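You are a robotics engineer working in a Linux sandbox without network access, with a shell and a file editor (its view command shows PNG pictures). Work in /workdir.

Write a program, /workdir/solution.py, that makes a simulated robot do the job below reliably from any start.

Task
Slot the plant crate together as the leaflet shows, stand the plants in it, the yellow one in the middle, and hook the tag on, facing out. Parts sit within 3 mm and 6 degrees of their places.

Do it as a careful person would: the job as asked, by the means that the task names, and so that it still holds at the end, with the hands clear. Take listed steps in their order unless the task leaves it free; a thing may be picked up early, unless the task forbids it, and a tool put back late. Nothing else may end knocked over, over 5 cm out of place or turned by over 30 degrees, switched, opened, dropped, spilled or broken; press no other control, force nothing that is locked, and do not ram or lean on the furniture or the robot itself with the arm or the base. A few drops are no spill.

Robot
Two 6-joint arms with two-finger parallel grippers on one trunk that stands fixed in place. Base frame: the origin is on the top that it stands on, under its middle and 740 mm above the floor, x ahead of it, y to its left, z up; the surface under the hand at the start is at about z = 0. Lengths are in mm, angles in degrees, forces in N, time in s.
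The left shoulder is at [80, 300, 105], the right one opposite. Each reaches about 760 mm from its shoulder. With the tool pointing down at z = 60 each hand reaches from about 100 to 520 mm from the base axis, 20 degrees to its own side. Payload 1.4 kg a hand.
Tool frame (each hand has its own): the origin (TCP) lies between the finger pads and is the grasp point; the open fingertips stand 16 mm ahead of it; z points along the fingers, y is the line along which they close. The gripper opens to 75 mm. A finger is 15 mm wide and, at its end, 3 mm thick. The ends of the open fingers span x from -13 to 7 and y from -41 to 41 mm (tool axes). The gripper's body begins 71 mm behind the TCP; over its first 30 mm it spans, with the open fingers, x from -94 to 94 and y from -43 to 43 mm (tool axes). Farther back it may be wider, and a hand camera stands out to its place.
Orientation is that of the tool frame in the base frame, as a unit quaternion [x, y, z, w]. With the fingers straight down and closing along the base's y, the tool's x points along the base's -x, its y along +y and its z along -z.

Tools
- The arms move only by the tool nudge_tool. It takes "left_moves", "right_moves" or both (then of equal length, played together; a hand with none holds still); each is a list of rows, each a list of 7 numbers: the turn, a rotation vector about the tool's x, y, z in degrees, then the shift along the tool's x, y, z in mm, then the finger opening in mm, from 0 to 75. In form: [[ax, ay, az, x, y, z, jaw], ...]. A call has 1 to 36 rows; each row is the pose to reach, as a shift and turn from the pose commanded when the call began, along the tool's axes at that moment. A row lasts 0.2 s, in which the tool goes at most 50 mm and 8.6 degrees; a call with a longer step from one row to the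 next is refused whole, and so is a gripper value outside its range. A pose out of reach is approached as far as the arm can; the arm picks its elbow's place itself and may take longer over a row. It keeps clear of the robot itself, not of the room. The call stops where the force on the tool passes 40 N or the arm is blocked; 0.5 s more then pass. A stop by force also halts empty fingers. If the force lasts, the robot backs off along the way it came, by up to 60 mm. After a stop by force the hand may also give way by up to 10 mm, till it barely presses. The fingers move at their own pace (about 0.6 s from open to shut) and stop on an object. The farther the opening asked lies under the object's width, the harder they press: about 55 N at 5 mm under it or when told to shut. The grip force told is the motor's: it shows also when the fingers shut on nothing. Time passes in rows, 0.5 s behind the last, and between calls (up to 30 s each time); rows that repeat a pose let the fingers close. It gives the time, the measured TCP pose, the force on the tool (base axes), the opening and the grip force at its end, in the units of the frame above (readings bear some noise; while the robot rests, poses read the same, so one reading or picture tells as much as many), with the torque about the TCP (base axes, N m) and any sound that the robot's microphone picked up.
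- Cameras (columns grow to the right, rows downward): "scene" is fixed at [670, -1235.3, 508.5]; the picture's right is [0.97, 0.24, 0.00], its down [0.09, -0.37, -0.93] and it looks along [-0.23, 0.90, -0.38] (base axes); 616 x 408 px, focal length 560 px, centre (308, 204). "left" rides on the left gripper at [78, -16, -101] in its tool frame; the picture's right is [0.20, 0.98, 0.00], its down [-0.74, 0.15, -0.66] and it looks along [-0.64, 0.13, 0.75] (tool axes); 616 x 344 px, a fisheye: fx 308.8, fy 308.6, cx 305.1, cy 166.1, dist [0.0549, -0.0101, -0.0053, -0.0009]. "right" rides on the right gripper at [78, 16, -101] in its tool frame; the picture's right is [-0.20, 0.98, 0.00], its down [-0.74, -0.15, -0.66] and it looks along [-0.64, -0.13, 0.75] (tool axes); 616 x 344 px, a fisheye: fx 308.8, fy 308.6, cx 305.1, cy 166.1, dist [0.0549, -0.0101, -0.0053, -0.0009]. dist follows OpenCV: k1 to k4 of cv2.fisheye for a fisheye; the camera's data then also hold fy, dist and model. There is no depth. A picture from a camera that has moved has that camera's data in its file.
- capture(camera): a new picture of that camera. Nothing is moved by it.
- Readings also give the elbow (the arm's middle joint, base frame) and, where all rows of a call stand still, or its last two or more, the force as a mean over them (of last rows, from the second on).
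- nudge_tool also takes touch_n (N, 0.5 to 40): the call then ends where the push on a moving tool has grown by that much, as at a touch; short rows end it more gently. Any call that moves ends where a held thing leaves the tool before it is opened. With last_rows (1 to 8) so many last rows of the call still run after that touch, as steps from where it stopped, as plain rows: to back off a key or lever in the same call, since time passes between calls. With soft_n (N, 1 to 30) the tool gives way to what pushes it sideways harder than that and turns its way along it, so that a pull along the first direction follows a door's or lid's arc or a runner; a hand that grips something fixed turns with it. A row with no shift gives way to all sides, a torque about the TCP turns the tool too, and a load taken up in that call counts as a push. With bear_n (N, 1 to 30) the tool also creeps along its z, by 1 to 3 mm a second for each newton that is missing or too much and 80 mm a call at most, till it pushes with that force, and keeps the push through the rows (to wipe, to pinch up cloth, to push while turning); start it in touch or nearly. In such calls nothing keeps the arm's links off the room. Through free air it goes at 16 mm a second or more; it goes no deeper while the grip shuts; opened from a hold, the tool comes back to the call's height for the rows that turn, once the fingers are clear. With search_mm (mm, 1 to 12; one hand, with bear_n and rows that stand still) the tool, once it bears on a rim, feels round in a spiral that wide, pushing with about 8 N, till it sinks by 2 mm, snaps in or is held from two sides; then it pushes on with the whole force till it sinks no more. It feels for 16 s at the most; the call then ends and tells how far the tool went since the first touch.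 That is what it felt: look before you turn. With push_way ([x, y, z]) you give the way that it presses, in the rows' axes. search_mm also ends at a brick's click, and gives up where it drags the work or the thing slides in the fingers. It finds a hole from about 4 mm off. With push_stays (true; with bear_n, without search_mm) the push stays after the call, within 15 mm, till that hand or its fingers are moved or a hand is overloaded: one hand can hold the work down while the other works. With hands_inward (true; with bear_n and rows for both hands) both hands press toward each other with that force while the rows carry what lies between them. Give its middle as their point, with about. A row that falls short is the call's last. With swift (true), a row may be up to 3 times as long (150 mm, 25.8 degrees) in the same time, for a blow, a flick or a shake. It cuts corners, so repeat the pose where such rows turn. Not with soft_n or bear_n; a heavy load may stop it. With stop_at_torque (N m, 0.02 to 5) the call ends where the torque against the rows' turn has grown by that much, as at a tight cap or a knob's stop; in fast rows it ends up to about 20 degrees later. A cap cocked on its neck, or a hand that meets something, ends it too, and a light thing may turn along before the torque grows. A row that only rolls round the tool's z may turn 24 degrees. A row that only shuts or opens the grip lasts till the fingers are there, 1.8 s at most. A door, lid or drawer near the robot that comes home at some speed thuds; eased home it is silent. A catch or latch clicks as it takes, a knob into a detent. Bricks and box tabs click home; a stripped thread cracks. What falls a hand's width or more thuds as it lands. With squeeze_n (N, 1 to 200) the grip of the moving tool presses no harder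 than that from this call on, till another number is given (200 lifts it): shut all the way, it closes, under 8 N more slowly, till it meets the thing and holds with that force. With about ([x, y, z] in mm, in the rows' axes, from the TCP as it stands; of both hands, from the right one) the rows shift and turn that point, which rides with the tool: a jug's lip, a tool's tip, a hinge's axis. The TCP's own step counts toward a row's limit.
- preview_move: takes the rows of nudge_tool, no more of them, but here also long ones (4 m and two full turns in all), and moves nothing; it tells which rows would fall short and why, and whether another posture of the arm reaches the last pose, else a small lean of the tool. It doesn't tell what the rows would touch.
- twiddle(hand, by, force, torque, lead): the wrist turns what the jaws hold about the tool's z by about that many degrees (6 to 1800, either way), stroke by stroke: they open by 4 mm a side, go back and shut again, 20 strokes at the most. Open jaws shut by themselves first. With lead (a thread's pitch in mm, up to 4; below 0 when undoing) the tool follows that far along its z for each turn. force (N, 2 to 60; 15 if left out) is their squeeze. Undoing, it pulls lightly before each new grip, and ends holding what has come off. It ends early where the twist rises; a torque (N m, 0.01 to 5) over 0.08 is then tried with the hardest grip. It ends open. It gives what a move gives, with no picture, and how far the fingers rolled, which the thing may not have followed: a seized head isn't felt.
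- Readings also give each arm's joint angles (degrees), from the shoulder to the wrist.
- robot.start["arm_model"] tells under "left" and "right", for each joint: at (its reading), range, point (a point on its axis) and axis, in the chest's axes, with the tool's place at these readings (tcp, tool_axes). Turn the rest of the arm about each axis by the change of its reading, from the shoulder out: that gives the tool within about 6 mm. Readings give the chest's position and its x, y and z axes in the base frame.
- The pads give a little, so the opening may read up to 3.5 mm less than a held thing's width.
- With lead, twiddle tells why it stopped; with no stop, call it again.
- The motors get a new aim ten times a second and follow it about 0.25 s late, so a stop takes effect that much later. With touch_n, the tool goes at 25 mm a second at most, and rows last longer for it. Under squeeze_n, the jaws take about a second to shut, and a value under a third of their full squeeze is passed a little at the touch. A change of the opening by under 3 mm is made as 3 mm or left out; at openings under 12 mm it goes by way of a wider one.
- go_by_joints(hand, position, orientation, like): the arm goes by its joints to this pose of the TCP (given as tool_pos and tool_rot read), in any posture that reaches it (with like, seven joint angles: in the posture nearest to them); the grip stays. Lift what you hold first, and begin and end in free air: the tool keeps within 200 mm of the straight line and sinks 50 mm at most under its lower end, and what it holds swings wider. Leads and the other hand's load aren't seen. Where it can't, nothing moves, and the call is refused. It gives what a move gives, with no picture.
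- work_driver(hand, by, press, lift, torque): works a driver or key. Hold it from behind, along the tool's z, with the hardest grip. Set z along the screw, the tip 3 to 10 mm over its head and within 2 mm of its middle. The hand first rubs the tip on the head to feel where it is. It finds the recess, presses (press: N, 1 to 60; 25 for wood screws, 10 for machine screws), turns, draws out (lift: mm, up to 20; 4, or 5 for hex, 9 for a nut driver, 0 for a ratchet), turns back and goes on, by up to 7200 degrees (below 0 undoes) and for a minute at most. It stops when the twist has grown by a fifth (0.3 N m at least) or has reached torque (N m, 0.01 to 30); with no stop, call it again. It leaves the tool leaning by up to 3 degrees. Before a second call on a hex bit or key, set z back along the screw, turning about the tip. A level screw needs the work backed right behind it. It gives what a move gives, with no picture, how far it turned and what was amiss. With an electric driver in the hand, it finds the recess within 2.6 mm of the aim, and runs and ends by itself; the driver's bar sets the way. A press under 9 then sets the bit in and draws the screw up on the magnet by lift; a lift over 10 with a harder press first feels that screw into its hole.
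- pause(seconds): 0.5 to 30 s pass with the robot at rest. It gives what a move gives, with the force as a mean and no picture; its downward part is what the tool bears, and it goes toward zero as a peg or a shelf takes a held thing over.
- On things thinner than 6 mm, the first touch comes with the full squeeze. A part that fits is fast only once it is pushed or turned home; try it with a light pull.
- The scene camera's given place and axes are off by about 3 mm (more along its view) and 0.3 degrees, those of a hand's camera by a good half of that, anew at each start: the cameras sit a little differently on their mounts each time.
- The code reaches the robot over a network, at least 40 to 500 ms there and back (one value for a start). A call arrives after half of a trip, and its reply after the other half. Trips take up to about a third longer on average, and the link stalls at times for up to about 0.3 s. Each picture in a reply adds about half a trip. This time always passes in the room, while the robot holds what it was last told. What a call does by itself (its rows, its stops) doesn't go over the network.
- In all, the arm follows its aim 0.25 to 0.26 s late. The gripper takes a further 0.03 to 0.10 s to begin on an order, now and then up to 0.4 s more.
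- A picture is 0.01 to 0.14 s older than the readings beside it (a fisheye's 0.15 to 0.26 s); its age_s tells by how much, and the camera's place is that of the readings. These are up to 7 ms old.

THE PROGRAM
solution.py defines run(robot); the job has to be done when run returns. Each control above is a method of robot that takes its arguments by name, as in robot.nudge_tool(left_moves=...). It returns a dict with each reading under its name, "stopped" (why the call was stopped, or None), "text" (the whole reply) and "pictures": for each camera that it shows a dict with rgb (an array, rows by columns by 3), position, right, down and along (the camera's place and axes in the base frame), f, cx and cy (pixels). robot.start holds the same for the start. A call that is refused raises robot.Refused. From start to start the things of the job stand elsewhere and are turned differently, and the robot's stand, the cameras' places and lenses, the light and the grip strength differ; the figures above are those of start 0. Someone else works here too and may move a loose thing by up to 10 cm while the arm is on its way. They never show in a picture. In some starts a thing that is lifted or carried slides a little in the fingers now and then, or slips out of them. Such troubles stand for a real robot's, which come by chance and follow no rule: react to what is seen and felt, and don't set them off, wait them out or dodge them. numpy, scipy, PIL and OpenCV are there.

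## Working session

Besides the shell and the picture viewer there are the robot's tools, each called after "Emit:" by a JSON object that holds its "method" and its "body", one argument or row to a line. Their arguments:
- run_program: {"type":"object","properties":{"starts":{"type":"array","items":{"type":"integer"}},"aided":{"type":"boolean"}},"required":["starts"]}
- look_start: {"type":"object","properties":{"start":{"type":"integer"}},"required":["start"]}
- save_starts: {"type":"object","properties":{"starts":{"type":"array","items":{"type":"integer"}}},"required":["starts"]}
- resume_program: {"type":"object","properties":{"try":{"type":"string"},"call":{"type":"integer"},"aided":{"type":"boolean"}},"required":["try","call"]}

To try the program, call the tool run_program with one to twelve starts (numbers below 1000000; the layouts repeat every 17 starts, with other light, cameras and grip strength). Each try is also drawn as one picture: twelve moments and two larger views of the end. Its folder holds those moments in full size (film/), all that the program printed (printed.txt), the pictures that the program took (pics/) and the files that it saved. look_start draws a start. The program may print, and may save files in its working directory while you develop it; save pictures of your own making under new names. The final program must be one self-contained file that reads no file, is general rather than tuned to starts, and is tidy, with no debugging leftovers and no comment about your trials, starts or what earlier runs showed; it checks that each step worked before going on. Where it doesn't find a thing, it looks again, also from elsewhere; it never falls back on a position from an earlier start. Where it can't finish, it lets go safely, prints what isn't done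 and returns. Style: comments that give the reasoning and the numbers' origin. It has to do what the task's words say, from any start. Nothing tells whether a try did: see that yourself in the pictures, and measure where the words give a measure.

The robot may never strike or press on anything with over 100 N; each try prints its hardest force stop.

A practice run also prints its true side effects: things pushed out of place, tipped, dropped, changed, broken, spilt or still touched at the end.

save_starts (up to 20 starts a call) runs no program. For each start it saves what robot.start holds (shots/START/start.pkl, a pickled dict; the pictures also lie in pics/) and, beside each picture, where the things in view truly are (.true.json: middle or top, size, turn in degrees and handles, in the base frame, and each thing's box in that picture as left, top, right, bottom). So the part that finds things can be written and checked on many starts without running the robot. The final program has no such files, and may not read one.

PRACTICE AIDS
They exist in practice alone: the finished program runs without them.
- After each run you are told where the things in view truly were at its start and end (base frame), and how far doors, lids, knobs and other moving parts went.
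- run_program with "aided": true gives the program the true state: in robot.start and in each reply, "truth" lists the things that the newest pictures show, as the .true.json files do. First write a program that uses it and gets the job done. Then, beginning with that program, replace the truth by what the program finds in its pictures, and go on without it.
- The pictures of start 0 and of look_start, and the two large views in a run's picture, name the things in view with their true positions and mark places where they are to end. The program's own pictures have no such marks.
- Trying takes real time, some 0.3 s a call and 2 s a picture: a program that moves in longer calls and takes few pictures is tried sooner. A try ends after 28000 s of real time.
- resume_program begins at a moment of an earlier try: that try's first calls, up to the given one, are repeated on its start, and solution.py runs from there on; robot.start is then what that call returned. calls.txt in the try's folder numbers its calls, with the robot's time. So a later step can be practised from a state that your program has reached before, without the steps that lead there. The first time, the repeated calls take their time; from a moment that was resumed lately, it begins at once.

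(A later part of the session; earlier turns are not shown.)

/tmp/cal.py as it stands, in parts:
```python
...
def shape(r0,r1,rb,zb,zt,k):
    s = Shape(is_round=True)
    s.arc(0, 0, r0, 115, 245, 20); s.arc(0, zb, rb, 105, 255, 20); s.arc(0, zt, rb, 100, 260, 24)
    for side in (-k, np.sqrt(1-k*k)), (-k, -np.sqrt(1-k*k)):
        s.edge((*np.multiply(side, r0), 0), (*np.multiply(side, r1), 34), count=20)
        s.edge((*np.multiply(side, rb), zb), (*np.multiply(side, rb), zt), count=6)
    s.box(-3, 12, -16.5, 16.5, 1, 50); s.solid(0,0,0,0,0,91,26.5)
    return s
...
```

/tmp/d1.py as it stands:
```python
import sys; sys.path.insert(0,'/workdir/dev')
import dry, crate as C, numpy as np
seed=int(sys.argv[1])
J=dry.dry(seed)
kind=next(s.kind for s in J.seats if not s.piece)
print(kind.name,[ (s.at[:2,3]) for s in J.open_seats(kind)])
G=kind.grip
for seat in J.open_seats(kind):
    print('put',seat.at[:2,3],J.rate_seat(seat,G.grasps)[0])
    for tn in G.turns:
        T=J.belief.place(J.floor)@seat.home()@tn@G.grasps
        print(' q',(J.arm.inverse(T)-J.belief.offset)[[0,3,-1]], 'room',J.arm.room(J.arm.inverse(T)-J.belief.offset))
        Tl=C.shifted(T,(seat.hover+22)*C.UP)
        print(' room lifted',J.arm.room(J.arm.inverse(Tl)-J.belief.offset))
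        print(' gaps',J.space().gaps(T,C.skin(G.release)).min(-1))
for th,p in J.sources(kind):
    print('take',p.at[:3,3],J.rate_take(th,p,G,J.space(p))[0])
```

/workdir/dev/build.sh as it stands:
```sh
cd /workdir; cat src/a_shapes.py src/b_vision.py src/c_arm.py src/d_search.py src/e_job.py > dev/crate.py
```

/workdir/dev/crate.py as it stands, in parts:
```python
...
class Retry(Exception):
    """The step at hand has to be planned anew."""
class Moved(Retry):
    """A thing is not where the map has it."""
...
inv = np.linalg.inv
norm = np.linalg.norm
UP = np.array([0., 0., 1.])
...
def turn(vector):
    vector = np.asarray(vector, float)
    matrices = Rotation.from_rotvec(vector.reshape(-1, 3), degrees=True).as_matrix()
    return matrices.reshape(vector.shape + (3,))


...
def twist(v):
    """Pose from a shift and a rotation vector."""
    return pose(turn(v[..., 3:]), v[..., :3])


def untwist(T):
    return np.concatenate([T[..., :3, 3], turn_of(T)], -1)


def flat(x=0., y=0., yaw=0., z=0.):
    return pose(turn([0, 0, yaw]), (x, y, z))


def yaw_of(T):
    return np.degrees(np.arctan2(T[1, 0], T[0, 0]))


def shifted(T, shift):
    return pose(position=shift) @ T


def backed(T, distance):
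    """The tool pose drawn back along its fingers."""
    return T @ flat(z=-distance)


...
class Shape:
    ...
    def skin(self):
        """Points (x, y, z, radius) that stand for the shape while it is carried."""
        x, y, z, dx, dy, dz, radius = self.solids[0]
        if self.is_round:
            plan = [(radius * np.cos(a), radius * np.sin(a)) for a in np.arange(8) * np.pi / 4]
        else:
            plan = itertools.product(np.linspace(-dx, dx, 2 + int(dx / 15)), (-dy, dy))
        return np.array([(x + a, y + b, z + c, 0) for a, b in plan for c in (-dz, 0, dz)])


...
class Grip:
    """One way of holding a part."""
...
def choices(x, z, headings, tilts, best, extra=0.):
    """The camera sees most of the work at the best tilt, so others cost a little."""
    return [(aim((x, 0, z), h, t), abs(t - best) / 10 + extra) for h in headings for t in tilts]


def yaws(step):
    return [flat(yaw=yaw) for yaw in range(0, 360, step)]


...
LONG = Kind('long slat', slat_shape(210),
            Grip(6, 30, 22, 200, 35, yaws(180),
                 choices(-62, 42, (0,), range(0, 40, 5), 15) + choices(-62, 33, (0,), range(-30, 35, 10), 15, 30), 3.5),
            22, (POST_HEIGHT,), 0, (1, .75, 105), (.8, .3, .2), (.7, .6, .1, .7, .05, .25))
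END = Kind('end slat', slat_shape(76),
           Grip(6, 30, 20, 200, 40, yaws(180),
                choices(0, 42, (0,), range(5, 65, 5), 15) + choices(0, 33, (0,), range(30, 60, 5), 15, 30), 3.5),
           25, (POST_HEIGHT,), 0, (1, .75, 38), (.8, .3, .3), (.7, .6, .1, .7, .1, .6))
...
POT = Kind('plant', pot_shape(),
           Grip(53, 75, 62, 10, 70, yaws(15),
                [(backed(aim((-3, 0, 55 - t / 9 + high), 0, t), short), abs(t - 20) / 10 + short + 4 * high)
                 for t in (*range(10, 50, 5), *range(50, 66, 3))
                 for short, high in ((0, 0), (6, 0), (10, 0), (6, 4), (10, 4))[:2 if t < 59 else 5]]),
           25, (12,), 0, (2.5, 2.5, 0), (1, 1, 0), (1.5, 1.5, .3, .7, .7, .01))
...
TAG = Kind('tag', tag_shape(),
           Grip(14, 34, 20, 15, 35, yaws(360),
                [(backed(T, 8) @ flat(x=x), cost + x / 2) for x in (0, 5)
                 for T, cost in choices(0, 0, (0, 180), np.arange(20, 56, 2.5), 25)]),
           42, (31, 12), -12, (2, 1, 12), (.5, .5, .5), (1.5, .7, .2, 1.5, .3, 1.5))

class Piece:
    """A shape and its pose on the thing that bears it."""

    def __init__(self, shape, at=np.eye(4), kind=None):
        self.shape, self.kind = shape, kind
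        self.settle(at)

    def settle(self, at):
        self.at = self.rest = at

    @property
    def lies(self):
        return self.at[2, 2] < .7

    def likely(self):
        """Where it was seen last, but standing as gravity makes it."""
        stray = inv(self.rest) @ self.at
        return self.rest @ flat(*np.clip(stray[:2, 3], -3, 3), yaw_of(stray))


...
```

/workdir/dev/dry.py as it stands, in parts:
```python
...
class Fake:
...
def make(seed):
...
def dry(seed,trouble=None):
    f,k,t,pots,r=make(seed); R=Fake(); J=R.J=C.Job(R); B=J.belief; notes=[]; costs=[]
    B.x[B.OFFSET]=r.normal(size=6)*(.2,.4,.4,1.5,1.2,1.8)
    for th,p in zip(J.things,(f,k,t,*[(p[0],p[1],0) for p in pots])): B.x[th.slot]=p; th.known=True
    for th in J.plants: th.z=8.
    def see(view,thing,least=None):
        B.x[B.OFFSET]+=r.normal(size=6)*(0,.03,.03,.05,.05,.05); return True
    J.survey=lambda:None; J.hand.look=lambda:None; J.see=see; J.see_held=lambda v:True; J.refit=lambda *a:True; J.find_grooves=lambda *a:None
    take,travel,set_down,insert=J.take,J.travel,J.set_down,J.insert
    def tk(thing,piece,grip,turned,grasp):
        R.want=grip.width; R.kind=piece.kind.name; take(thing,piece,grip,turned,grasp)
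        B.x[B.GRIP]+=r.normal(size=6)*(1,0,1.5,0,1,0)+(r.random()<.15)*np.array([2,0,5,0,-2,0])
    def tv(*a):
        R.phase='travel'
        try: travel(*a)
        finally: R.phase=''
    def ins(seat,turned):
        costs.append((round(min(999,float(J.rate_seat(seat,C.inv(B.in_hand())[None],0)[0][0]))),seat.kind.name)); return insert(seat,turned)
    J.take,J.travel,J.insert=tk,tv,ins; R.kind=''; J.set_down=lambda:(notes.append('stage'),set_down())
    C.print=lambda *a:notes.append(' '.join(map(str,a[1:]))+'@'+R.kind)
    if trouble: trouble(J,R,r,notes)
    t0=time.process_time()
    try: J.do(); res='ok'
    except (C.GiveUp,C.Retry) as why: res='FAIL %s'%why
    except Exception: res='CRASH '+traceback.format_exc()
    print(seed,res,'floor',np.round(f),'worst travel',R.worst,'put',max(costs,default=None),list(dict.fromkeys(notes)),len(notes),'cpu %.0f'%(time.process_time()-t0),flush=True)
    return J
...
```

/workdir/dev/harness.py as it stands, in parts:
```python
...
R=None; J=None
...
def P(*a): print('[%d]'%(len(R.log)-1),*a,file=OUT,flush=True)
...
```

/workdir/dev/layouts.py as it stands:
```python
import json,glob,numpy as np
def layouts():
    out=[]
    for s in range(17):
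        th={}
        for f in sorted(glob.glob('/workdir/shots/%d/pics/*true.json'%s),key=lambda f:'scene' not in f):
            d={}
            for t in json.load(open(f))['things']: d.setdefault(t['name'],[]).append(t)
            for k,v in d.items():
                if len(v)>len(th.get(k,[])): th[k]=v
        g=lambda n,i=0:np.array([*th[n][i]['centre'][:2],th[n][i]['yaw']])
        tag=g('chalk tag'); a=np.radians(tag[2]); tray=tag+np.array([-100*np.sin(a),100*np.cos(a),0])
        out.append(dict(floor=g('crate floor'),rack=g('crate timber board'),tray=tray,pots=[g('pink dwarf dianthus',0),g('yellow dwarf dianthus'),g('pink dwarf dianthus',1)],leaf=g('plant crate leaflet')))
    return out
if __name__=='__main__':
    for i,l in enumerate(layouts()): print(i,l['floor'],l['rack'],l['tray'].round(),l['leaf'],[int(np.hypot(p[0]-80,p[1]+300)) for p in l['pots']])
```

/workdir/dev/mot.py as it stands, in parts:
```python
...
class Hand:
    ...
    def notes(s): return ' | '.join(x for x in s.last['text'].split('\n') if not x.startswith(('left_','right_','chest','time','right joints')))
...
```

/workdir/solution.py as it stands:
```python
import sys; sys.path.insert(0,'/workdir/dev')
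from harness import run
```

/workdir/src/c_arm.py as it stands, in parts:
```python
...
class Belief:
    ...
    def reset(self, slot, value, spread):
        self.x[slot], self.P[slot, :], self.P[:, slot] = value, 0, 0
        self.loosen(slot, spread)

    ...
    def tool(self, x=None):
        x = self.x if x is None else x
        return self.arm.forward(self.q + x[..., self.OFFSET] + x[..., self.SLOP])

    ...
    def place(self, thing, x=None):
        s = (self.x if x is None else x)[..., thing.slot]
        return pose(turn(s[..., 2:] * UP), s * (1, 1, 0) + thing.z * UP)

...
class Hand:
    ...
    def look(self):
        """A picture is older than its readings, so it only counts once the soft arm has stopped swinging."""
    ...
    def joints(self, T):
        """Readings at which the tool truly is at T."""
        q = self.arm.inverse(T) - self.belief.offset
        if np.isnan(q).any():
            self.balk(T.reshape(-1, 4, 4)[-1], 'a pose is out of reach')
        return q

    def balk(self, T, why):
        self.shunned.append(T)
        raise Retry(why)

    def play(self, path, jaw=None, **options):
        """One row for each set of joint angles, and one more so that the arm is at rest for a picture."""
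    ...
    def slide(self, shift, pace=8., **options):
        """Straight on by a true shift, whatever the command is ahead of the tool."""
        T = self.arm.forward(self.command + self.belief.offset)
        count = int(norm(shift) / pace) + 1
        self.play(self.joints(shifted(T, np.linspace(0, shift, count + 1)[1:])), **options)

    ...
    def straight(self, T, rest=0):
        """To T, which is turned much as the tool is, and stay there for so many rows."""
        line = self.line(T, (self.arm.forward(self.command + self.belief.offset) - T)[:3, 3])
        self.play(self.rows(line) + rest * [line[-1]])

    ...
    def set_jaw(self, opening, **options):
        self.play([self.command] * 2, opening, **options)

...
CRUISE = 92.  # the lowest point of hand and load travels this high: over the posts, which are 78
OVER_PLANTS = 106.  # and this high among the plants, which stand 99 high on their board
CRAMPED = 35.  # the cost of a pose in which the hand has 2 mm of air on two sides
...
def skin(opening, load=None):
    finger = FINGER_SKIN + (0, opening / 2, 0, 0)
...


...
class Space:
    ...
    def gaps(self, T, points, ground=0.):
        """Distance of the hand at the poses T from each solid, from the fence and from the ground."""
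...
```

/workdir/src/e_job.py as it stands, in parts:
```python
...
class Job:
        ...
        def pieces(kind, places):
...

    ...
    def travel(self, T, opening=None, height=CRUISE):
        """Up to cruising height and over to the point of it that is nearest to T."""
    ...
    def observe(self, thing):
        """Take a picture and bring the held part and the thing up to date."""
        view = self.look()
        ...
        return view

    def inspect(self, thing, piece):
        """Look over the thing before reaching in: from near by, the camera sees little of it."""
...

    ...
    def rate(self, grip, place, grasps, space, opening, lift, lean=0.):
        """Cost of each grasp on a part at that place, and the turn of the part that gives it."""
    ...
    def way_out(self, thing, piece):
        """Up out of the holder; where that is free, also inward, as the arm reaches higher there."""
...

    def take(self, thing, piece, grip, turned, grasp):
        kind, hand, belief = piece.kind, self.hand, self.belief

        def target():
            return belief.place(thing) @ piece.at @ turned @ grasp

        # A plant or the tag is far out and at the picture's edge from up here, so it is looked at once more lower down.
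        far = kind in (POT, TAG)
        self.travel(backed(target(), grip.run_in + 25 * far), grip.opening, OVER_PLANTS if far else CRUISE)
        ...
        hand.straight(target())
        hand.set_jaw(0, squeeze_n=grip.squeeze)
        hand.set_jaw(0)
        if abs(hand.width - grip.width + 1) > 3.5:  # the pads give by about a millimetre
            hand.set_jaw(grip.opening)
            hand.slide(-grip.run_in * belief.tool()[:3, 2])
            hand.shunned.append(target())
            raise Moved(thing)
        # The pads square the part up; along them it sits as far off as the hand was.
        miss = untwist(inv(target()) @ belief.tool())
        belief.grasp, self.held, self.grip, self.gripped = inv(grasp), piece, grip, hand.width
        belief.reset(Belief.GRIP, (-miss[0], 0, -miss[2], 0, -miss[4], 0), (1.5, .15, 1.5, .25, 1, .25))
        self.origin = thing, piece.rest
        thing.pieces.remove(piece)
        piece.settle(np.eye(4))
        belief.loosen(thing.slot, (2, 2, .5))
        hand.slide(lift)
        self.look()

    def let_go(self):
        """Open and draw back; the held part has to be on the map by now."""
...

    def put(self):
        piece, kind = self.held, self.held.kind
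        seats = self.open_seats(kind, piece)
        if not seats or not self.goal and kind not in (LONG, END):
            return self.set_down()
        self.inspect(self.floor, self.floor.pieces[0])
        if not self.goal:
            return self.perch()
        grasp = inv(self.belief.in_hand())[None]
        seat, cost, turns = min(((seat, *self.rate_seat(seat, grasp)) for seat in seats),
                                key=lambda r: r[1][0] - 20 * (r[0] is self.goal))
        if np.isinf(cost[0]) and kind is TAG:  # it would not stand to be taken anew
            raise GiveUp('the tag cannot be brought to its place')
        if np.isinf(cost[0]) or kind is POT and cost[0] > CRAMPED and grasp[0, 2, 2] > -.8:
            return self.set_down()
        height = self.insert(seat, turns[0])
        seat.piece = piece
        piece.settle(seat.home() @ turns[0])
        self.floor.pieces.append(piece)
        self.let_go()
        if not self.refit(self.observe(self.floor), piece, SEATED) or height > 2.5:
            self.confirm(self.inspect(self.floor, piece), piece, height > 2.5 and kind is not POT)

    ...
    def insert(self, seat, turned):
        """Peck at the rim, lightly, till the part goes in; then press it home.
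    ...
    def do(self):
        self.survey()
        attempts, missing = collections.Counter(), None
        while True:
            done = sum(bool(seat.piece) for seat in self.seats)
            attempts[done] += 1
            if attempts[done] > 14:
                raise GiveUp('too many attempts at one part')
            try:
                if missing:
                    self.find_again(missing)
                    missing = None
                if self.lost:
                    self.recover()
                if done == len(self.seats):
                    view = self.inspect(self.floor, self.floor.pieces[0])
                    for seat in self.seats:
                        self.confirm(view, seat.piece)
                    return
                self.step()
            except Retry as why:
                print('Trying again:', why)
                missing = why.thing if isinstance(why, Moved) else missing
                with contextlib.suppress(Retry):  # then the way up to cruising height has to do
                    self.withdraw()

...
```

```bash
cd /workdir; ls runs/045_start66; for d in runs/045_*; do echo $d $(cat $d/printed.txt | tr '\n' '|'); done; cat /tmp/dry_46.txt | cut -c1-220
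```

```text
calls.txt
detail.txt
film
film.png
log.pkl
ov.pkl
pics
printed.txt
solution.py
states.pkl
runs/045_start66 The crate is built, planted and tagged.|
runs/045_start67 The crate is built, planted and tagged.|
runs/045_start68 The crate is built, planted and tagged.|
runs/045_start69 The crate is built, planted and tagged.|
runs/045_start70 The crate is built, planted and tagged.|
runs/045_start71 The crate is built, planted and tagged.|
runs/045_start72 The crate is built, planted and tagged.|
runs/045_start73 The crate is built, planted and tagged.|
runs/045_start74 The crate is built, planted and tagged.|
46 ok floor [ 376. -319.  -37.] worst travel (9.6, 'plant', 18, True) put (17, 'plant') [] 0 cpu 19
47 ok floor [ 446. -299.  -66.] worst travel (13.0, 'plant', 19, True) put (42, 'tag') [] 0 cpu 22
48 ok floor [ 430. -294.  -33.] worst travel (12.8, 'plant', 18, True) put (25, 'tag') [] 0 cpu 21
49 ok floor [ 430. -306.  -37.] worst travel (12.8, 'plant', 18, True) put (17, 'plant') ['stage'] 1 cpu 26
50 FAIL no grasp takes a post to its place floor [ 455. -290.  -17.] worst travel (15.9, 'post', 22, False) put (0, 'post') [] 0 cpu 3
51 ok floor [ 400. -320.  -60.] worst travel (12.6, 'plant', 18, True) put (15, 'plant') [] 0 cpu 20
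52 ok floor [ 428. -293.  -72.] worst travel (10.9, 'end slat', 15, False) put (19, 'plant') [] 0 cpu 21
53 ok floor [ 461. -255.  -20.] worst travel (10.8, 'plant', 18, True) put (68, 'end slat') ['stage'] 1 cpu 33
54 ok floor [ 435. -215.  -64.] worst travel (9.7, 'tag', 20, False) put (17, 'tag') [] 0 cpu 25
55 ok floor [ 407. -302.  -43.] worst travel (12.8, 'plant', 18, True) put (18, 'plant') ['stage'] 1 cpu 26
56 ok floor [ 371. -285.  -23.] worst travel (10.6, 'plant', 18, True) put (26, 'plant') [] 0 cpu 20
57 ok floor [ 417. -260.  -53.] worst travel (12.9, 'plant', 18, True) put (15, 'plant') [] 0 cpu 19
58 FAIL no grasp takes a end slat to its place floor [ 424. -319.  -19.] worst travel (15.1, 'long slat', 13, False) put (0, 'post') [] 0 cpu 5
59 ok floor [ 412. -274.  -66.] worst travel (9.3, 'plant', 18, True) put (16, 'plant') [] 0 cpu 19
60 ok floor [ 371. -341.  -17.] worst travel (5.5, 'plant', 18, False) put (61, 'end slat') ['stage'] 1 cpu 20
61 ok floor [ 370. -335.  -33.] worst travel (11.4, 'plant', 18, True) put (13, 'tag') [] 0 cpu 20
62 ok floor [ 446. -266.  -56.] worst travel (12.9, 'plant', 18, True) put (17, 'tag') ['stage'] 1 cpu 25
63 ok floor [ 419. -296.  -62.] worst travel (13.0, 'plant', 18, True) put (18, 'plant') [] 0 cpu 19
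64 ok floor [ 422. -340.  -54.] worst travel (12.9, 'plant', 18, True) put (21, 'plant') ['stage'] 1 cpu 29
65 ok floor [ 440. -250.  -59.] worst travel (12.0, 'plant', 18, True) put (13, 'tag') ['stage'] 1 cpu 28
66 ok floor [ 450. -292.  -64.] worst travel (13.0, 'plant', 18, True) put (14, 'plant') ['stage'] 1 cpu 33
67 ok floor [ 381. -294.  -55.] worst travel (12.4, 'long slat', 1, True) put (19, 'tag') [] 0 cpu 20
68 ok floor [ 456. -277.  -37.] worst travel (11.4, 'plant', 19, True) put (33, 'tag') [] 0 cpu 21
69 ok floor [ 423. -257.  -31.] worst travel (10.7, 'plant', 18, True) put (18, 'plant') [] 0 cpu 21
70 ok floor [ 370. -311.  -62.] worst travel (13.0, 'plant', 18, True) put (31, 'plant') [] 0 cpu 18
71 ok floor [ 423. -268.  -36.] worst travel (10.5, 'plant', 18, True) put (47, 'tag') [] 0 cpu 19
72 ok floor [ 369. -323.  -66.] worst travel (13.0, 'plant', 18, True) put (30, 'tag') [] 0 cpu 17
73 FAIL no grasp takes a end slat to its place floor [ 400. -319.  -17.] worst travel (15.7, 'post', 11, False) put (1, 'end slat') [] 0 cpu 5
74 ok floor [ 422. -277.  -35.] worst travel (11.9, 'plant', 19, True) put (33, 'plant') [] 0 cpu 20
75 ok floor [ 429. -203.  -71.] worst travel (11.0, 'tag', 20, False) put (21, 'tag') ['stage'] 1 cpu 24
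76 ok floor [ 388. -341.  -54.] worst travel (12.2, 'plant', 18, True) put (20, 'plant') [] 0 cpu 22
77 ok floor [ 425. -322.  -53.] worst travel (12.9, 'plant', 18, True) put (20, 'plant') [] 0 cpu 22
78 ok floor [ 463. -293.  -25.] worst travel (9.6, 'end slat', 11, False) put (36, 'tag') ['stage'] 1 cpu 32
79 ok floor [ 421. -283.  -66.] worst travel (13.0, 'plant', 19, True) put (29, 'plant') [] 0 cpu 23
80 ok floor [ 370. -343.  -39.] worst travel (12.8, 'plant', 18, True) put (26, 'plant') [] 0 cpu 22
81 ok floor [ 463. -272.  -49.] worst travel (12.9, 'plant', 18, True) put (32, 'tag') ['stage'] 1 cpu 28
82 ok floor [ 422. -310.  -24.] worst travel (11.4, 'plant', 18, True) put (14, 'plant') [] 0 cpu 25
83 ok floor [ 419. -288.  -33.] worst travel (11.0, 'plant', 18, True) put (21, 'plant') [] 0 cpu 24
84 ok floor [ 462. -269.  -22.] worst travel (12.5, 'plant', 18, True) put (46, 'end slat') [] 0 cpu 34
85 ok floor [ 435. -241.  -45.] worst travel (10.6, 'plant', 18, True) put (16, 'tag') [] 0 cpu 31
86 ok floor [ 386. -283.  -51.] worst travel (12.9, 'plant', 18, True) put (25, 'tag') [] 0 cpu 27
87 ok floor [ 409. -342.  -61.] worst travel (11.9, 'plant', 18, True) put (27, 'plant') [] 0 cpu 25
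88 ok floor [ 459. -217.  -33.] worst travel (10.7, 'plant', 18, True) put (32, 'plant') [] 0 cpu 28
89 ok floor [ 448. -271.  -71.] worst travel (11.1, 'long slat', 14, False) put (22, 'tag') [] 0 cpu 25
90 ok floor [ 439. -293.  -49.] worst travel (11.5, 'plant', 18, True) put (32, 'tag') ['stage'] 1 cpu 31
91 ok floor [ 463. -262.  -56.] worst travel (12.3, 'plant', 19, True) put (33, 'plant') [] 0 cpu 27
92 ok floor [ 376. -311.  -53.] worst travel (12.9, 'plant', 18, True) put (35, 'tag') [] 0 cpu 30
93 ok floor [ 424. -299.  -48.] worst travel (12.9, 'plant', 18, True) put (22, 'plant') [] 0 cpu 24
94 ok floor [ 438. -205.  -23.] worst travel (12.7, 'plant', 18, True) put (22, 'plant') [] 0 cpu 29
95 ok floor [ 437. -306.  -70.] worst travel (11.6, 'end slat', 15, False) put (21, 'plant') [] 0 cpu 25
96 ok floor [ 444. -290.  -45.] worst travel (12.8, 'plant', 18, True) put (43, 'tag') [] 0 cpu 23
97 FAIL no grasp takes a end slat to its place floor [ 413. -293.  -17.] worst travel (11.8, 'post', 0, False) put (10, 'post') [] 0 cpu 6
98 ok floor [ 384. -345.  -58.] worst travel (10.8, 'plant', 18, True) put (35, 'tag') [] 0 cpu 22
99 FAIL no grasp takes a end slat to its place floor [ 427. -294.  -18.] worst travel (16.1, 'post', 11, False) put (0, 'post') [] 0 cpu 6
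100 ok floor [ 430. -317.  -70.] worst travel (13.0, 'plant', 19, True) put (48, 'tag') [] 0 cpu 22
101 ok floor [ 405. -265.  -39.] worst travel (11.2, 'plant', 18, True) put (21, 'plant') [] 0 cpu 21
102 ok floor [ 447. -203.  -55.] worst travel (11.0, 'end slat', 15, False) put (18, 'plant') ['stage'] 1 cpu 27
```

```bash
cd /workdir && export OMP_NUM_THREADS=1; (for s in 73 97; do python3 /tmp/d1.py $s; done > /tmp/o21 2>&1 & for s in 58 50; do python3 /tmp/d1.py $s; done > /tmp/o41 2>&1; wait); cat /tmp/o21 /tmp/o41 | cut -c1-200; tail -7 /tmp/dry_46.txt | cut -c1-150
```

```text
73 FAIL no grasp takes the next end slat to its place floor [ 400. -319.  -17.] worst travel (15.7, 'post', 11, False) put (1, 'end slat') [] 0 cpu 7
end slat [array([114.5,   0. ])]
put [114.5   0. ] [inf inf inf inf inf inf inf inf inf inf inf inf inf inf inf inf inf inf]
 q [[ -3.2  45.   57.   79.   83.3 -78.2]
 [ -8.8  41.7  62.2  75.3  68.4 -83.3]
 [-21.   44.7  68.3  74.9  33.4 -99. ]] room [ 9.  10.4 11.7 12.7 13.5 14.  14.3 14.3 13.8 12.9 11.3  8.8 16.  16.3 16.2 15.7 14.8 13.1]
 room lifted [-90.  -90.  -90.  -16.3 -13.2 -11.3 -10.   -9.2  -8.9  -9.2 -10.2 -12.2  -7.4  -6.5  -6.   -5.9  -6.3  -7.4]
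 gaps [ 6.5  8.7 11.1 13.7 16.4 14.6 12.   9.6  7.4  5.8  3.5  1.4 12.7  9.9  6.7  3.7  0.5 -2.9]
 q [[-10.5  42.5  61.2  79.   93.1  94.5]
 [ -4.9  46.4  54.2  86.  107.7 100.8]
 [  nan   nan   nan   nan   nan   nan]] room [  9.    6.9   4.6   2.   -1.1  -4.6  -8.8 -13.9 -20.5 -90.  -90.  -90.   -2.3  -6.4 -11.3 -17.4 -26.  -90. ]
 room lifted [-23.2 -90.  -90.  -90.  -90.  -90.  -90.  -90.  -90.  -90.  -90.  -90.  -90.  -90.  -90.  -90.  -90.  -90. ]
 gaps [ 6.5  8.7 11.1 13.7 16.4 14.6 12.   9.6  7.4  5.8  3.5  1.4 12.7  9.9  6.7  3.7  0.5 -2.9]
take [-58. -20.   8.] [ 1.   0.5  0.   0.5  1.   1.5  2.   2.5  3.7  8.4  inf  inf 37.8 37.7 37.4 37.7 48.9  inf]
97 FAIL no grasp takes the next end slat to its place floor [ 413. -293.  -17.] worst travel (11.8, 'post', 0, False) put (10, 'post') [] 0 cpu 7
end slat [array([114.5,   0. ])]
put [114.5   0. ] [inf inf inf inf inf inf inf inf inf inf inf inf inf inf inf inf inf inf]
 q [[ -0.1  49.1  49.5  83.3  85.3 -74.6]
 [ -5.4  44.   58.   77.   70.5 -79.2]
 [-17.4  43.5  70.   69.8  35.1 -92. ]] room [ 4.7  7.1  9.2 11.  12.6 14.  15.1 15.9 16.5 16.7 16.3 15.4 16.  17.1 17.9 18.4 18.5 18.2]
 room lifted [-90.  -90.  -90.  -90.  -90.  -13.8 -10.2  -7.9  -6.3  -5.2  -4.8  -5.1  -8.7  -6.3  -4.5  -3.2  -2.4  -2.1]
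 gaps [ 6.5  8.7 11.1 13.7 16.4 14.6 12.   9.6  7.4  5.8  3.5  1.4 12.7  9.9  6.7  3.7  0.5 -2.9]
 q [[ -7.1  45.3  56.2  82.8  95.   98.4]
 [ -1.7  51.2  45.3  92.5 109.3 104.7]
 [  nan   nan   nan   nan   nan   nan]] room [  5.2   2.4  -0.8  -4.5  -8.9 -14.3 -22.7 -90.  -90.  -90.  -90.  -90.  -11.3 -17.9 -90.  -90.  -90.  -90. ]
 room lifted [-90. -90. -90. -90. -90. -90. -90. -90. -90. -90. -90. -90. -90. -90. -90. -90. -90. -90.]
 gaps [ 6.5  8.7 11.1 13.7 16.4 14.6 12.   9.6  7.4  5.8  3.5  1.4 12.7  9.9  6.7  3.7  0.5 -2.9]
take [-58. -20.   8.] [ 1.   0.5  0.   0.5  1.   1.5  2.   2.5  3.   3.5 42.2  inf 37.8 37.7 37.4 37.  44.   inf]
58 FAIL no grasp takes the next end slat to its place floor [ 424. -319.  -19.] worst travel (15.1, 'long slat', 13, False) put (0, 'post') [] 0 cpu 7
end slat [array([114.5,   0. ])]
put [114.5   0. ] [inf inf inf inf inf inf inf inf inf inf inf inf inf inf inf inf inf inf]
 q [[ -3.2  53.6  40.6  82.9  86.8 -74.3]
 [ -8.5  48.3  49.8  76.6  72.  -79. ]
 [-20.1  48.3  61.   71.3  36.7 -92.4]] room [ 5.1  7.5  9.6 11.4 12.8 14.  15.  15.6 15.8 15.6 14.8 13.3 16.2 17.  17.6 17.8 17.5 16.7]
 room lifted [-90.  -90.  -90.  -90.  -90.  -90.  -90.  -90.  -90.  -11.8 -10.5 -10.8 -90.  -90.  -11.   -8.   -6.6  -6.3]
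 gaps [ 6.5  8.7 11.1 13.7 16.4 14.6 12.   9.6  7.4  5.8  3.5  1.4 12.7  9.9  6.7  3.7  0.5 -2.9]
 q [[-10.1  49.6  47.9  81.7  96.6  98.8]
 [ -4.8  56.2  35.3  91.9 111.1 104.9]
 [  nan   nan   nan   nan   nan   nan]] room [  6.3   3.5   0.2  -3.9  -9.3 -90.  -90.  -90.  -90.  -90.  -90.  -90.  -12.5 -90.  -90.  -90.  -90.  -90. ]
 room lifted [-90. -90. -90. -90. -90. -90. -90. -90. -90. -90. -90. -90. -90. -90. -90. -90. -90. -90.]
 gaps [ 6.5  8.7 11.1 13.7 16.4 14.6 12.   9.6  7.4  5.8  3.5  1.4 12.7  9.9  6.7  3.7  0.5 -2.9]
take [-58. -20.   8.] [ 1.   0.5  0.   0.5  1.   1.5  2.   2.5  3.   3.5 42.6  inf 37.8 37.7 37.4 37.  44.   inf]
50 FAIL no grasp takes the next post to its place floor [ 455. -290.  -17.] worst travel (15.9, 'post', 22, False) put (0, 'post') [] 0 cpu 3
post [array([112., -45.])]
put [112. -45.] [inf inf inf inf inf inf inf inf inf inf inf inf inf inf inf inf inf inf inf inf inf inf inf inf inf inf inf inf inf 4.1 0.  0.  0.  0.  0.  0. ]
 q [[  nan   nan   nan   nan   nan   nan]
 [ -9.3  57.2  32.7  87.1  73.2 -78.5]
 [ -5.4  22.  101.5  12.  101.3  11.5]] room [-90.   -5.2  -1.5   0.9   2.6   3.9   4.7   5.1   5.  -48.6 -49.  -90.  -90.  -90.  -90.  -90.  -90.  -90.   -3.6  -8.1 -90.  -90.  -90.  -90.  -90.  -90.
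  58.2  67.1  73.5]
 room lifted [-90.  -90.  -90.  -90.  -90.  -90.  -90.  -90.  -12.3 -48.6 -90.  -90.  -90.  -90.  -90.  -90.  -90.  -90.  -90.  -90.  -90.  -90.  -90.  -90.  -90.  -90.  -90.  -90.  -90.    4.   19.8 
  49.6  58.5  67.4]
 gaps [27.6 27.4 27.2 27.2 27.3 27.5 27.8 28.3 27.5 27.6 27.4 27.2 27.2 21.8 13.6  5.3  1.3 -0.8 27.6 27.4 27.2 27.2 27.3 26.7 21.2 17.7 16.7 27.6 27.4 27.2 27.2 27.3 27.5 27.8 28.3 28.9]
take [  78. -110.   20.] [  2.3   2.6   3.6  11.    inf   inf   inf   inf   inf 101.7   inf   inf   inf   inf   inf   inf   inf   inf   1.4   1.1   0.9   2.    3.8   6.6  25.6   inf   inf   inf   inf 
   inf   inf   inf]
97 FAIL no grasp takes a end slat to its place floor [ 413. -293.  -17.] worst travel (11.8, 'post', 0, False) put (10, 'post') [] 0 cpu 6
98 ok floor [ 384. -345.  -58.] worst travel (10.8, 'plant', 18, True) put (35, 'tag') [] 0 cpu 22
99 FAIL no grasp takes a end slat to its place floor [ 427. -294.  -18.] worst travel (16.1, 'post', 11, False) put (0, 'post') [] 0 cpu 6
100 ok floor [ 430. -317.  -70.] worst travel (13.0, 'plant', 19, True) put (48, 'tag') [] 0 cpu 22
101 ok floor [ 405. -265.  -39.] worst travel (11.2, 'plant', 18, True) put (21, 'plant') [] 0 cpu 21
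102 ok floor [ 447. -203.  -55.] worst travel (11.0, 'end slat', 15, False) put (18, 'plant') ['stage'] 1 cpu 27
103 ok floor [ 391. -328.  -24.] worst travel (10.3, 'end slat', 11, False) put (14, 'plant') ['stage'] 1 cpu 30
```

```bash
cd /workdir && cat > /tmp/e1.py <<'EOF'
import sys; sys.path.insert(0,'dev'); from ed import *
sub('a_shapes','''

class Piece:''','''# The bare floor is slid by the wall between its middle hole and its side, the fingertips 9 mm down.
BY_THE_WALL = Grip(38, 56, 56, 200, 30, yaws(180), [(backed(T @ flat(y=y), 16), cost) for y in (-40, 40)
                                                   for T, cost in choices(0, 11, (0,), range(10, 40, 5), 20)])


class Piece:''')
cut('e_job',"    def take(self","        # The pads square the part up",'''    def grab(self, thing, piece, grip, grasp):
        """Shut the fingers on the piece, with the tool at that pose on it; returns where that is."""
        hand, belief = self.hand, self.belief

        def target():
            return belief.place(thing) @ piece.at @ grasp

        # A plant or the tag is far out and at the picture's edge from up here, so it is looked at once more lower down.
        far = piece.kind in (POT, TAG)
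        self.travel(backed(target(), grip.run_in + 25 * far), grip.opening, OVER_PLANTS if far else CRUISE)
        for _ in range(1 + far):
            before = target()
            self.observe(thing)
            if norm((target() - before)[:3, 3]) > 30:
                raise Retry('the %s is not where it seemed' % thing.name)
            self.move(backed(target(), grip.run_in))
        hand.straight(target(), 5)
        self.observe(thing)
        if norm((target() - belief.tool())[:3, 3]) > 12:
            hand.balk(target(), 'the hand has not got to the %s' % thing.name)
        # Shutting shakes the joints free of their friction, and the arm then settles on its command.
        hand.straight(target())
        hand.set_jaw(0, squeeze_n=grip.squeeze)
        hand.set_jaw(0)
        if abs(hand.width - grip.width + 1) > 3.5:  # the pads give by about a millimetre
            hand.set_jaw(grip.opening)
            hand.slide(-grip.run_in * belief.tool()[:3, 2])
            hand.shunned.append(target())
            raise Moved(thing)
        self.grip, self.gripped = grip, hand.width
        return target()

    def take(self, thing, piece, grip, turned, grasp):
        belief = self.belief
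        target, lift = self.grab(thing, piece, grip, turned @ grasp), self.way_out(thing, piece)
''')
sub('e_job','''        miss = untwist(inv(target()) @ belief.tool())
        belief.grasp, self.held, self.grip, self.gripped = inv(grasp), piece, grip, hand.width
''','''        miss = untwist(inv(target) @ belief.tool())
        belief.grasp, self.held = inv(grasp), piece
''')
sub('e_job','''        hand.slide(lift)
        self.look()
''','''        self.hand.slide(lift)
        self.look()
''')
sub('e_job','''    def put(self):
''','''    def make_room(self):
        """The wrist cannot lift a slat over the posts if that is far off and crosswise: then slide the floor first."""
        belief, board, grip = self.belief, self.floor.pieces[0], BY_THE_WALL
        here, space = belief.place(self.floor), self.space(board)

        def strain(place):
            return max((self.rate(s.kind.grip, place @ s.at, s.kind.grip.grasps, space, s.kind.grip.release,
                                  (s.hover + 22) * UP)[0] + s.kind.grip.costs).min()
                       for s in self.seats if s.kind in (LONG, END))

        if strain(here) < CRAMPED:
            return
        # Well within the 50 mm and 30 degrees by which a thing may end out of its place.
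        moves = [np.r_[turn(way * UP) @ (far, 0, 0), yaw * UP] for yaw in range(-24, 25, 8)
                 for far, way in [(0, 0), *itertools.product([30], range(0, 360, 60))]]
        free = [m for m in moves if space.gaps(shifted(here @ twist(m), 4 * UP), board.shape.skin())[:-1].min() > 6]
        move = min(free, key=lambda m: strain(here @ twist(m)) + norm(m) / 10, default=np.zeros(6))
        if strain(here @ twist(move)) >= strain(here):
            return
        grasps = np.concatenate([T @ grip.grasps for T in grip.turns])
        cost = sum(space.cost(place @ grasps, skin(grip.opening)) for place in (here, here @ twist(move)))
        grasp = grasps[(cost + np.tile(grip.costs, 2)).argmin()]
        self.inspect(self.floor, board)
        self.grab(self.floor, board, grip, grasp)
        try:
            self.hand.play(self.hand.joints(belief.place(self.floor) @ twist(np.linspace(0, move, 16)) @ grasp))
        finally:
            T = belief.tool() @ inv(grasp)
            belief.reset(self.floor.slot, (*T[:2, 3], yaw_of(T)), (5, 5, 3))
            self.let_go()

    def put(self):
''')
sub('e_job','''        attempts, missing = collections.Counter(), None
''','''        attempts, missing, begun = collections.Counter(), None, False
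''')
sub('e_job','''                if done == len(self.seats):
''','''                if not begun:
                    self.make_room()
                    begun = True
                if done == len(self.seats):
''')
EOF
python3 /tmp/e1.py; sh dev/build.sh; awk 'length>120{print FILENAME":"FNR": "length}' src/*.py
python3 - <<'EOF'
p='/workdir/dev/dry.py'; s=open(p).read()
s=s.replace("    if trouble: trouble","    mr=J.make_room\n    def mk():\n        R.want=38.; R.kind='floor'; a=B.x[J.floor.slot].copy(); mr(); d=B.x[J.floor.slot]-a\n        if abs(d).max()>1: notes.append('slid %s'%np.round(d))\n    J.make_room=mk\n    if trouble: trouble")
open(p,'w').write(s)
EOF
export OMP_NUM_THREADS=1; (for s in 73 97 41; do python3 dev/dry.py $s $((s+1)); done > /tmp/o21 2>&1 & for s in 58 50 99; do python3 dev/dry.py $s $((s+1)); done > /tmp/o41 2>&1; wait); cat /tmp/o21 /tmp/o41 | cut -c1-200; tail -7 /tmp/dry_46.txt | cut -c1-150
```

```text
73 ok floor [ 400. -319.  -17.] worst travel (12.3, 'plant', 18, True) put (21, 'plant') ['slid [ -0.  -0. -24.]'] 1 cpu 32
97 ok floor [ 413. -293.  -17.] worst travel (12.8, 'plant', 18, True) put (17, 'plant') ['slid [ -0.  -0. -24.]'] 1 cpu 40
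41 ok floor [ 448. -334.  -26.] worst travel (12.4, 'plant', 18, True) put (49, 'tag') ['slid [ -0.  -0. -24.]'] 1 cpu 36
58 ok floor [ 424. -319.  -19.] worst travel (8.3, 'plant', 13, True) put (22, 'plant') ['slid [ -0.  -0. -24.]'] 1 cpu 36
50 ok floor [ 455. -290.  -17.] worst travel (12.8, 'plant', 18, True) put (22, 'plant') ['slid [ -0.  -0. -16.]'] 1 cpu 44
99 ok floor [ 427. -294.  -18.] worst travel (11.1, 'plant', 18, True) put (20, 'plant') ['slid [ -0.  -0. -16.]'] 1 cpu 39
103 ok floor [ 391. -328.  -24.] worst travel (10.3, 'end slat', 11, False) put (14, 'plant') ['stage'] 1 cpu 30
104 ok floor [ 440. -325.  -65.] worst travel (13.0, 'plant', 18, True) put (23, 'plant') [] 0 cpu 28
105 ok floor [ 426. -271.  -61.] worst travel (12.9, 'plant', 18, True) put (17, 'plant') [] 0 cpu 23
106 ok floor [ 372. -334.  -46.] worst travel (11.8, 'plant', 18, True) put (19, 'plant') [] 0 cpu 20
107 ok floor [ 392. -324.  -70.] worst travel (13.0, 'plant', 19, True) put (42, 'tag') [] 0 cpu 22
108 ok floor [ 434. -335.  -52.] worst travel (12.7, 'plant', 13, True) put (29, 'plant') [] 0 cpu 27
109 ok floor [ 435. -290.  -66.] worst travel (13.0, 'plant', 19, True) put (25, 'tag') [] 0 cpu 30
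```

```bash
cd /workdir && cat > /tmp/e1.py <<'EOF'
import sys; sys.path.insert(0,'dev'); from ed import *
sub('a_shapes',"plan = itertools.product(np.linspace(-dx, dx, 2 + int(dx / 15)), (-dy, dy))","plan = itertools.product(*(np.linspace(-half, half, 2 + int(half / 15)) for half in (dx, dy)))")
cut('e_job',"    def make_room(self","    def put(self",'''    def strain(self, place):
        """The cost of the hardest slat to fit, were the floor at that place."""
        space = self.space(*self.floor.pieces)
        slats = [(s, s.kind.grip) for s in self.seats if s.kind in (LONG, END)]
        return max((self.rate(grip, place @ s.at, grip.grasps, space, grip.release, (s.hover + 22) * UP)[0]
                    + grip.costs).min() for s, grip in slats)

    def make_room(self):
        """The wrist cannot lift a slat over the posts if it is far off and crosswise: then turn the floor first."""
        here, space = self.belief.place(self.floor), self.space(*self.floor.pieces)
        if self.strain(here) < CRAMPED:
            return
        # Well within the 50 mm and 30 degrees by which a thing may end out of its place.
        shifts = [np.zeros(3)] + [30 * T[:3, 0] for T in yaws(60)]
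        moves = [np.r_[shift, yaw * UP] for shift in shifts for yaw in range(-21, 22, 7)]
        moves = [m for m in moves if not m.any()
                 or space.gaps(here @ twist(m), self.floor.pieces[0].shape.skin())[:-1].min() > 8]
        move = min(moves, key=lambda m: self.strain(here @ twist(m)) + norm(m) / 4)
        if move.any():
            self.slide_floor(move)

    def slide_floor(self, move):
        belief, board, grip = self.belief, self.floor.pieces[0], BY_THE_WALL
        self.inspect(self.floor, board)
        here, space = belief.place(self.floor), self.space(board)
        cost = sum(space.cost(place @ grip.grasps, skin(grip.opening)) for place in (here, here @ twist(move)))
        grasp = grip.grasps[(cost + grip.costs).argmin()]
        self.grab(self.floor, board, grip, grasp)
        try:
            self.hand.play(self.hand.joints(belief.place(self.floor) @ twist(np.linspace(0, move, 16)) @ grasp))
        finally:
            T = belief.tool() @ inv(grasp)
            belief.reset(self.floor.slot, (*T[:2, 3], yaw_of(T)), (5, 5, 3))
            self.let_go()

''')
cut('a_shapes',"BY_THE_WALL =","\n\nclass Piece:",'''BY_THE_WALL = Grip(38, 56, 56, 200, 30, yaws(360),
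                   [(backed(T @ flat(y=y), 16), cost) for y in (-40, 40)
                    for T, cost in choices(0, 11, (0, 180), range(10, 40, 5), 20)])
''')
EOF
python3 /tmp/e1.py; sh dev/build.sh; awk 'length>120{print FILENAME":"FNR": "length}' src/*.py
cat > /tmp/s2.py <<'EOF'
import sys; sys.path.insert(0,'/workdir/dev')
import dry, crate as C, numpy as np,time
for seed in range(17):
    f,k,t,pots,r=dry.make(seed); R=dry.Fake(); J=R.J=C.Job(R); B=J.belief
    for th,p in zip(J.things,(f,k,t,*[(p[0],p[1],0) for p in pots])): B.x[th.slot]=p; th.known=True
    out=[]
    for i in range(6):
        B.x[B.OFFSET]=r.normal(size=6)*(.2,.4,.4,1.5,1.2,1.8)*(i>0)*1.5
        out.append(J.strain(C.flat(*(f+r.normal(size=3)*(8,8,1.5)*(i>0)))))
    print(seed,np.round(f),np.array(out))
EOF
python3 /tmp/s2.py; cat dev/harness.py | head -120
```

```text
0 [ 467. -282.  -39.] [2.5 3.  2.5 3.  3.  2.3]
1 [ 445. -216.  -47.] [3.  4.4 2.3 1.9 2.5 3.1]
2 [ 374. -328.  -28.] [ 5.1  4.4  6.   4.3  6.2 17.9]
3 [ 451. -292.  -34.] [3.  3.  3.  3.5 3.5 3. ]
4 [ 465. -197.  -43.] [3.  2.2 3.  3.  3.3 1.8]
5 [ 409. -272.  -59.] [3.8 6.1 5.  5.6 6.6 5.3]
6 [ 422. -243.  -17.] [4.7 8.3 7.8 3.8 5.  5.2]
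7 [ 465. -273.  -54.] [2.8 2.5 5.7 6.6 2.1 2.8]
8 [ 401. -331.  -51.] [1.3 1.3 1.1 1.9 1.5 1.5]
9 [ 405. -281.  -36.] [1.9 2.1 2.  1.9 1.9 2. ]
10 [ 416. -321.  -48.] [1.5 1.3 2.  1.7 1.5 1.5]
11 [ 375. -339.  -54.] [1.  0.6 1.2 0.5 1.2 0.8]
12 [ 384. -322.  -62.] [1.6 3.6 1.7 0.7 0.2 2.5]
13 [ 407. -230.  -45.] [1.6 2.2 2.  0.6 1.2 1.1]
14 [ 438. -296.  -62.] [4.3 3.2 3.7 2.2 2.  2.9]
15 [ 418. -333.  -47.] [1.9 2.  2.5 1.5 1.9 2. ]
16 [ 407. -301.  -45.] [1.5 1.5 1.5 1.5 1.5 1. ]
import sys,pickle,time,traceback,numpy as np,zlib
sys.path.insert(0,'/workdir/dev')
import crate as C
np.set_printoptions(precision=1,suppress=True,linewidth=220)
class Rec:
    def __init__(s,robot): s.r=robot; s.start=robot.start; s.log=[('start',{},robot.start)]; s.Refused=robot.Refused; s.t=0
    def __getattr__(s,n):
        def f(**k):
            r=getattr(s.r,n)(**k); s.log.append((n,k,r)); s.t=r.get('time',s.t); return r
        return f
class Play:
    class Refused(Exception): pass
    def __init__(s,log): s.all=log; s.start=log[0][2]; s.log=log[:1]; s.t=0
    def __getattr__(s,n):
        def f(**k):
            if len(s.log)>=len(s.all): raise EOFError
            e=s.all[len(s.log)]; assert e[0]==n,(len(s.log),n,e[0]); s.log.append(e); s.t=e[2].get('time',s.t); return e[2]
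        return f
R=None; J=None
OUT=sys.stdout
def P(*a): print('[%d]'%(len(R.log)-1),*a,file=OUT,flush=True)
def say(*a):
    P('SAY',*a)
    if OUT is not sys.stdout: print(*a)

def wrap(cls,name,after=None,before=None):
    f=getattr(cls,name)
    def g(s,*a,**k):
        if before: before(s,*a,**k)
        r=f(s,*a,**k)
        if after: after(s,r,*a,**k)
        return r
    setattr(cls,name,g)
last={}; OV=[]
_track=C.track
def track(view,pieces,expected,spread,others,rng):
    m=_track(view,pieces,expected,spread,others,rng); last.update(m=m,view=view,jump=C.untwist(C.inv(expected)@m.T),spread=spread); OV.append((len(R.log)-1,m.samples.pixels.astype(np.float32),m.found.copy(),m.share)); return m

def ms():
    m=last['m']; j=last['jump']; return 'n%d %.2f d%.0f'%(m.seen,m.share,j@C.inv(last['spread'])@j)
import io
STATES={}
SHARED=lambda:[C.POST,C.LONG,C.END,C.POT,C.TAG]+[k.shape for k in (C.POST,C.LONG,C.END,C.POT,C.TAG)]+[k.grip for k in (C.POST,C.LONG,C.END,C.POT,C.TAG)]+[f.rescue for f in C.FALLEN.values()]+[C.FALLEN[k].direct for k in (C.LONG,C.END)]
class Pk(pickle.Pickler):
    def persistent_id(s,o):
        if o is R: return -1
        if isinstance(o,(C.Kind,C.Shape,C.Grip)):
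            for i,k in enumerate(SHARED()):
                if o is k: return i
class Uk(pickle.Unpickler):
    def persistent_load(s,i): return R if i==-1 else SHARED()[i]
def snap(tag=None):
    f=io.BytesIO(); Pk(f).dump(J); STATES[len(R.log)-1 if tag is None else tag]=zlib.compress(f.getvalue())
def state(d,n):
    S=pickle.load(open('/workdir/runs/%s/states.pkl'%d,'rb'))
    if n not in S: print(list(S))
    J=Uk(io.BytesIO(zlib.decompress(S[n]))).load()
    if not hasattr(J,'lost'): J.lost=J.fallen and (*J.fallen,J.origin); J.grip=J.held and J.held.kind.grip
    return J
def hook():
    C.track=track; C.print=say
    _b=C.blooms
    def blooms(v,T,b):
        r=_b(v,T,b); pts=np.array(list(C.itertools.product(range(-15,16,5),range(-15,16,5),(75,85)))); ro,co,sh=v.cells(v.project(C.apply(T,pts)))
        if r is not None: P('    blooms',b.__name__,'%.2f'%b(*v.image[ro,co][sh].T).mean(),r)
        return r
    C.blooms=blooms
    def init(s,r,*a):
        global J; J=s
    wrap(C.Job,'__init__',init)
    wrap(C.Job,'see',lambda s,r,v,t,*a:P('  see',t.name,ms(),s.belief.x[t.slot],'off',s.belief.offset,'' if r else 'FAIL %s'%r))
    wrap(C.Job,'see_held',lambda s,r,v:P('  held',ms(),s.belief.x[18:24],'mount',s.belief.x[12:15],'w',s.hand.width,'' if r else 'FAIL'))
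    wrap(C.Job,'refit',lambda s,r,v,p,sp,*a:P('  refit',p.kind.name,ms(),C.untwist(p.at),'' if r else 'FAIL %s'%r))
    wrap(C.Job,'locate',lambda s,r,t,*a:P('locate',t.name,r,s.belief.x[t.slot],t.z,'off',s.belief.offset))
    def tilt(T): return 'tilt %.0f'%np.degrees(np.arccos(-T[2,2]))
    wrap(C.Job,'take',before=lambda s,t,p,gr,y,g:P('TAKE',p.kind.name,t.name,p.at[:2,3],'heading %.0f'%C.yaw_of(p.at@y@g@np.diag([-1.,1,-1,1])),tilt(g),'t',R.t,'cpu %.0f'%time.process_time()))
    wrap(C.Job,'insert',before=lambda s,seat,y:P('INSERT',seat.kind.name,seat.at[:2,3],'turn %.0f'%C.yaw_of(y)),after=lambda s,r,seat,y:P('HOME'))
    wrap(C.Job,'choose',before=lambda s,*a:snap())
    wrap(C.Job,'put',before=lambda s,*a:snap())
    wrap(C.Job,'find_again',before=lambda s,t:P('FIND',t.name))
    wrap(C.Job,'set_down',before=lambda s:P('STAGE'))
    wrap(C.Job,'perch',before=lambda s:P('PERCH'))
    wrap(C.Job,'locate_lying',lambda s,r,t,*a:P('locate_lying',r,s.belief.x[t.slot],t.z,C.untwist(t.pieces[0].at)))
    wrap(C.Hand,'learn',lambda s,r,*a:P('  lag',np.round(s.lag*10)))
    def prof(fr,ev,arg):
        if ev=='return' and fr.f_code.co_name=='measure' and arg is not None: P(' ERR',np.round(arg,2).tolist(),'F',R.log[-2][2].get('right_contact_force'))
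        if ev=='return' and fr.f_code.co_name=='take' and 'miss' in fr.f_locals: P(' miss',fr.f_locals['miss'],'w',J.hand.width)
    sys.setprofile(prof)
def run(robot,live=True):
    global R,OUT
    if live: OUT=open('detail.txt','w')
    R=Rec(robot) if live else robot; hook()
    try: C.run(R)
    except EOFError: pass
    except Exception: say(traceback.format_exc())
    finally:
        sys.setprofile(None); P('end t',R.t,'cpu %.0f'%time.process_time())
        snap('end'); pickle.dump(STATES,open('states.pkl' if live else '/workdir/runs/%s/states.pkl'%sys.argv[1],'wb'))
        pickle.dump(OV,open('ov.pkl' if live else '/workdir/runs/%s/ov.pkl'%sys.argv[1],'wb'))
        if live:
            import cv2
            for n,k,r in R.log:
                for p in r.get('pictures',{}).values(): p['rgb']=cv2.imencode('.png',np.ascontiguousarray(p['rgb']))[1]
            pickle.dump(R.log,open('log.pkl','wb'))
def load(d):
    import cv2
    L=pickle.load(open('/workdir/runs/%s/log.pkl'%d,'rb'))
    for n,k,r in L:
        for p in r.get('pictures',{}).values(): p['rgb']=cv2.imdecode(p['rgb'],1)
    return L
if __name__=='__main__':
  import harness; harness.run(harness.Play(load(sys.argv[1])[:int(sys.argv[2])+1 if len(sys.argv)>2 else None]),False)
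```

```bash
cd /workdir && cat > dev/wrapper_slide.py <<'EOF'
import sys; sys.path.insert(0,'/workdir/dev')
import harness as H, numpy as np
C=H.C
def run(robot):
    mr=C.Job.make_room; sf=C.Job.slide_floor; st={'first':True}
    def slide(s,move):
        H.P('SLIDE',move,s.belief.x[s.floor.slot]); sf(s,move); H.P('SLID',s.belief.x[s.floor.slot],'w',s.gripped)
    def make_room(s):
        if st['first']:
            yaw=s.belief.x[s.floor.slot][2]
            s.slide_floor(np.array([0,-15,0,0,0,min(-12-yaw,21)+(6 if yaw>-22 else 0)])); st['first']=False
            s.inspect(s.floor,s.floor.pieces[0])
        H.P('strain',s.strain(s.belief.place(s.floor)))
        mr(s)
    C.Job.make_room=make_room; C.Job.slide_floor=slide
    H.run(robot)
EOF
cp dev/wrapper_slide.py solution.py
```

```text
(no output)
```

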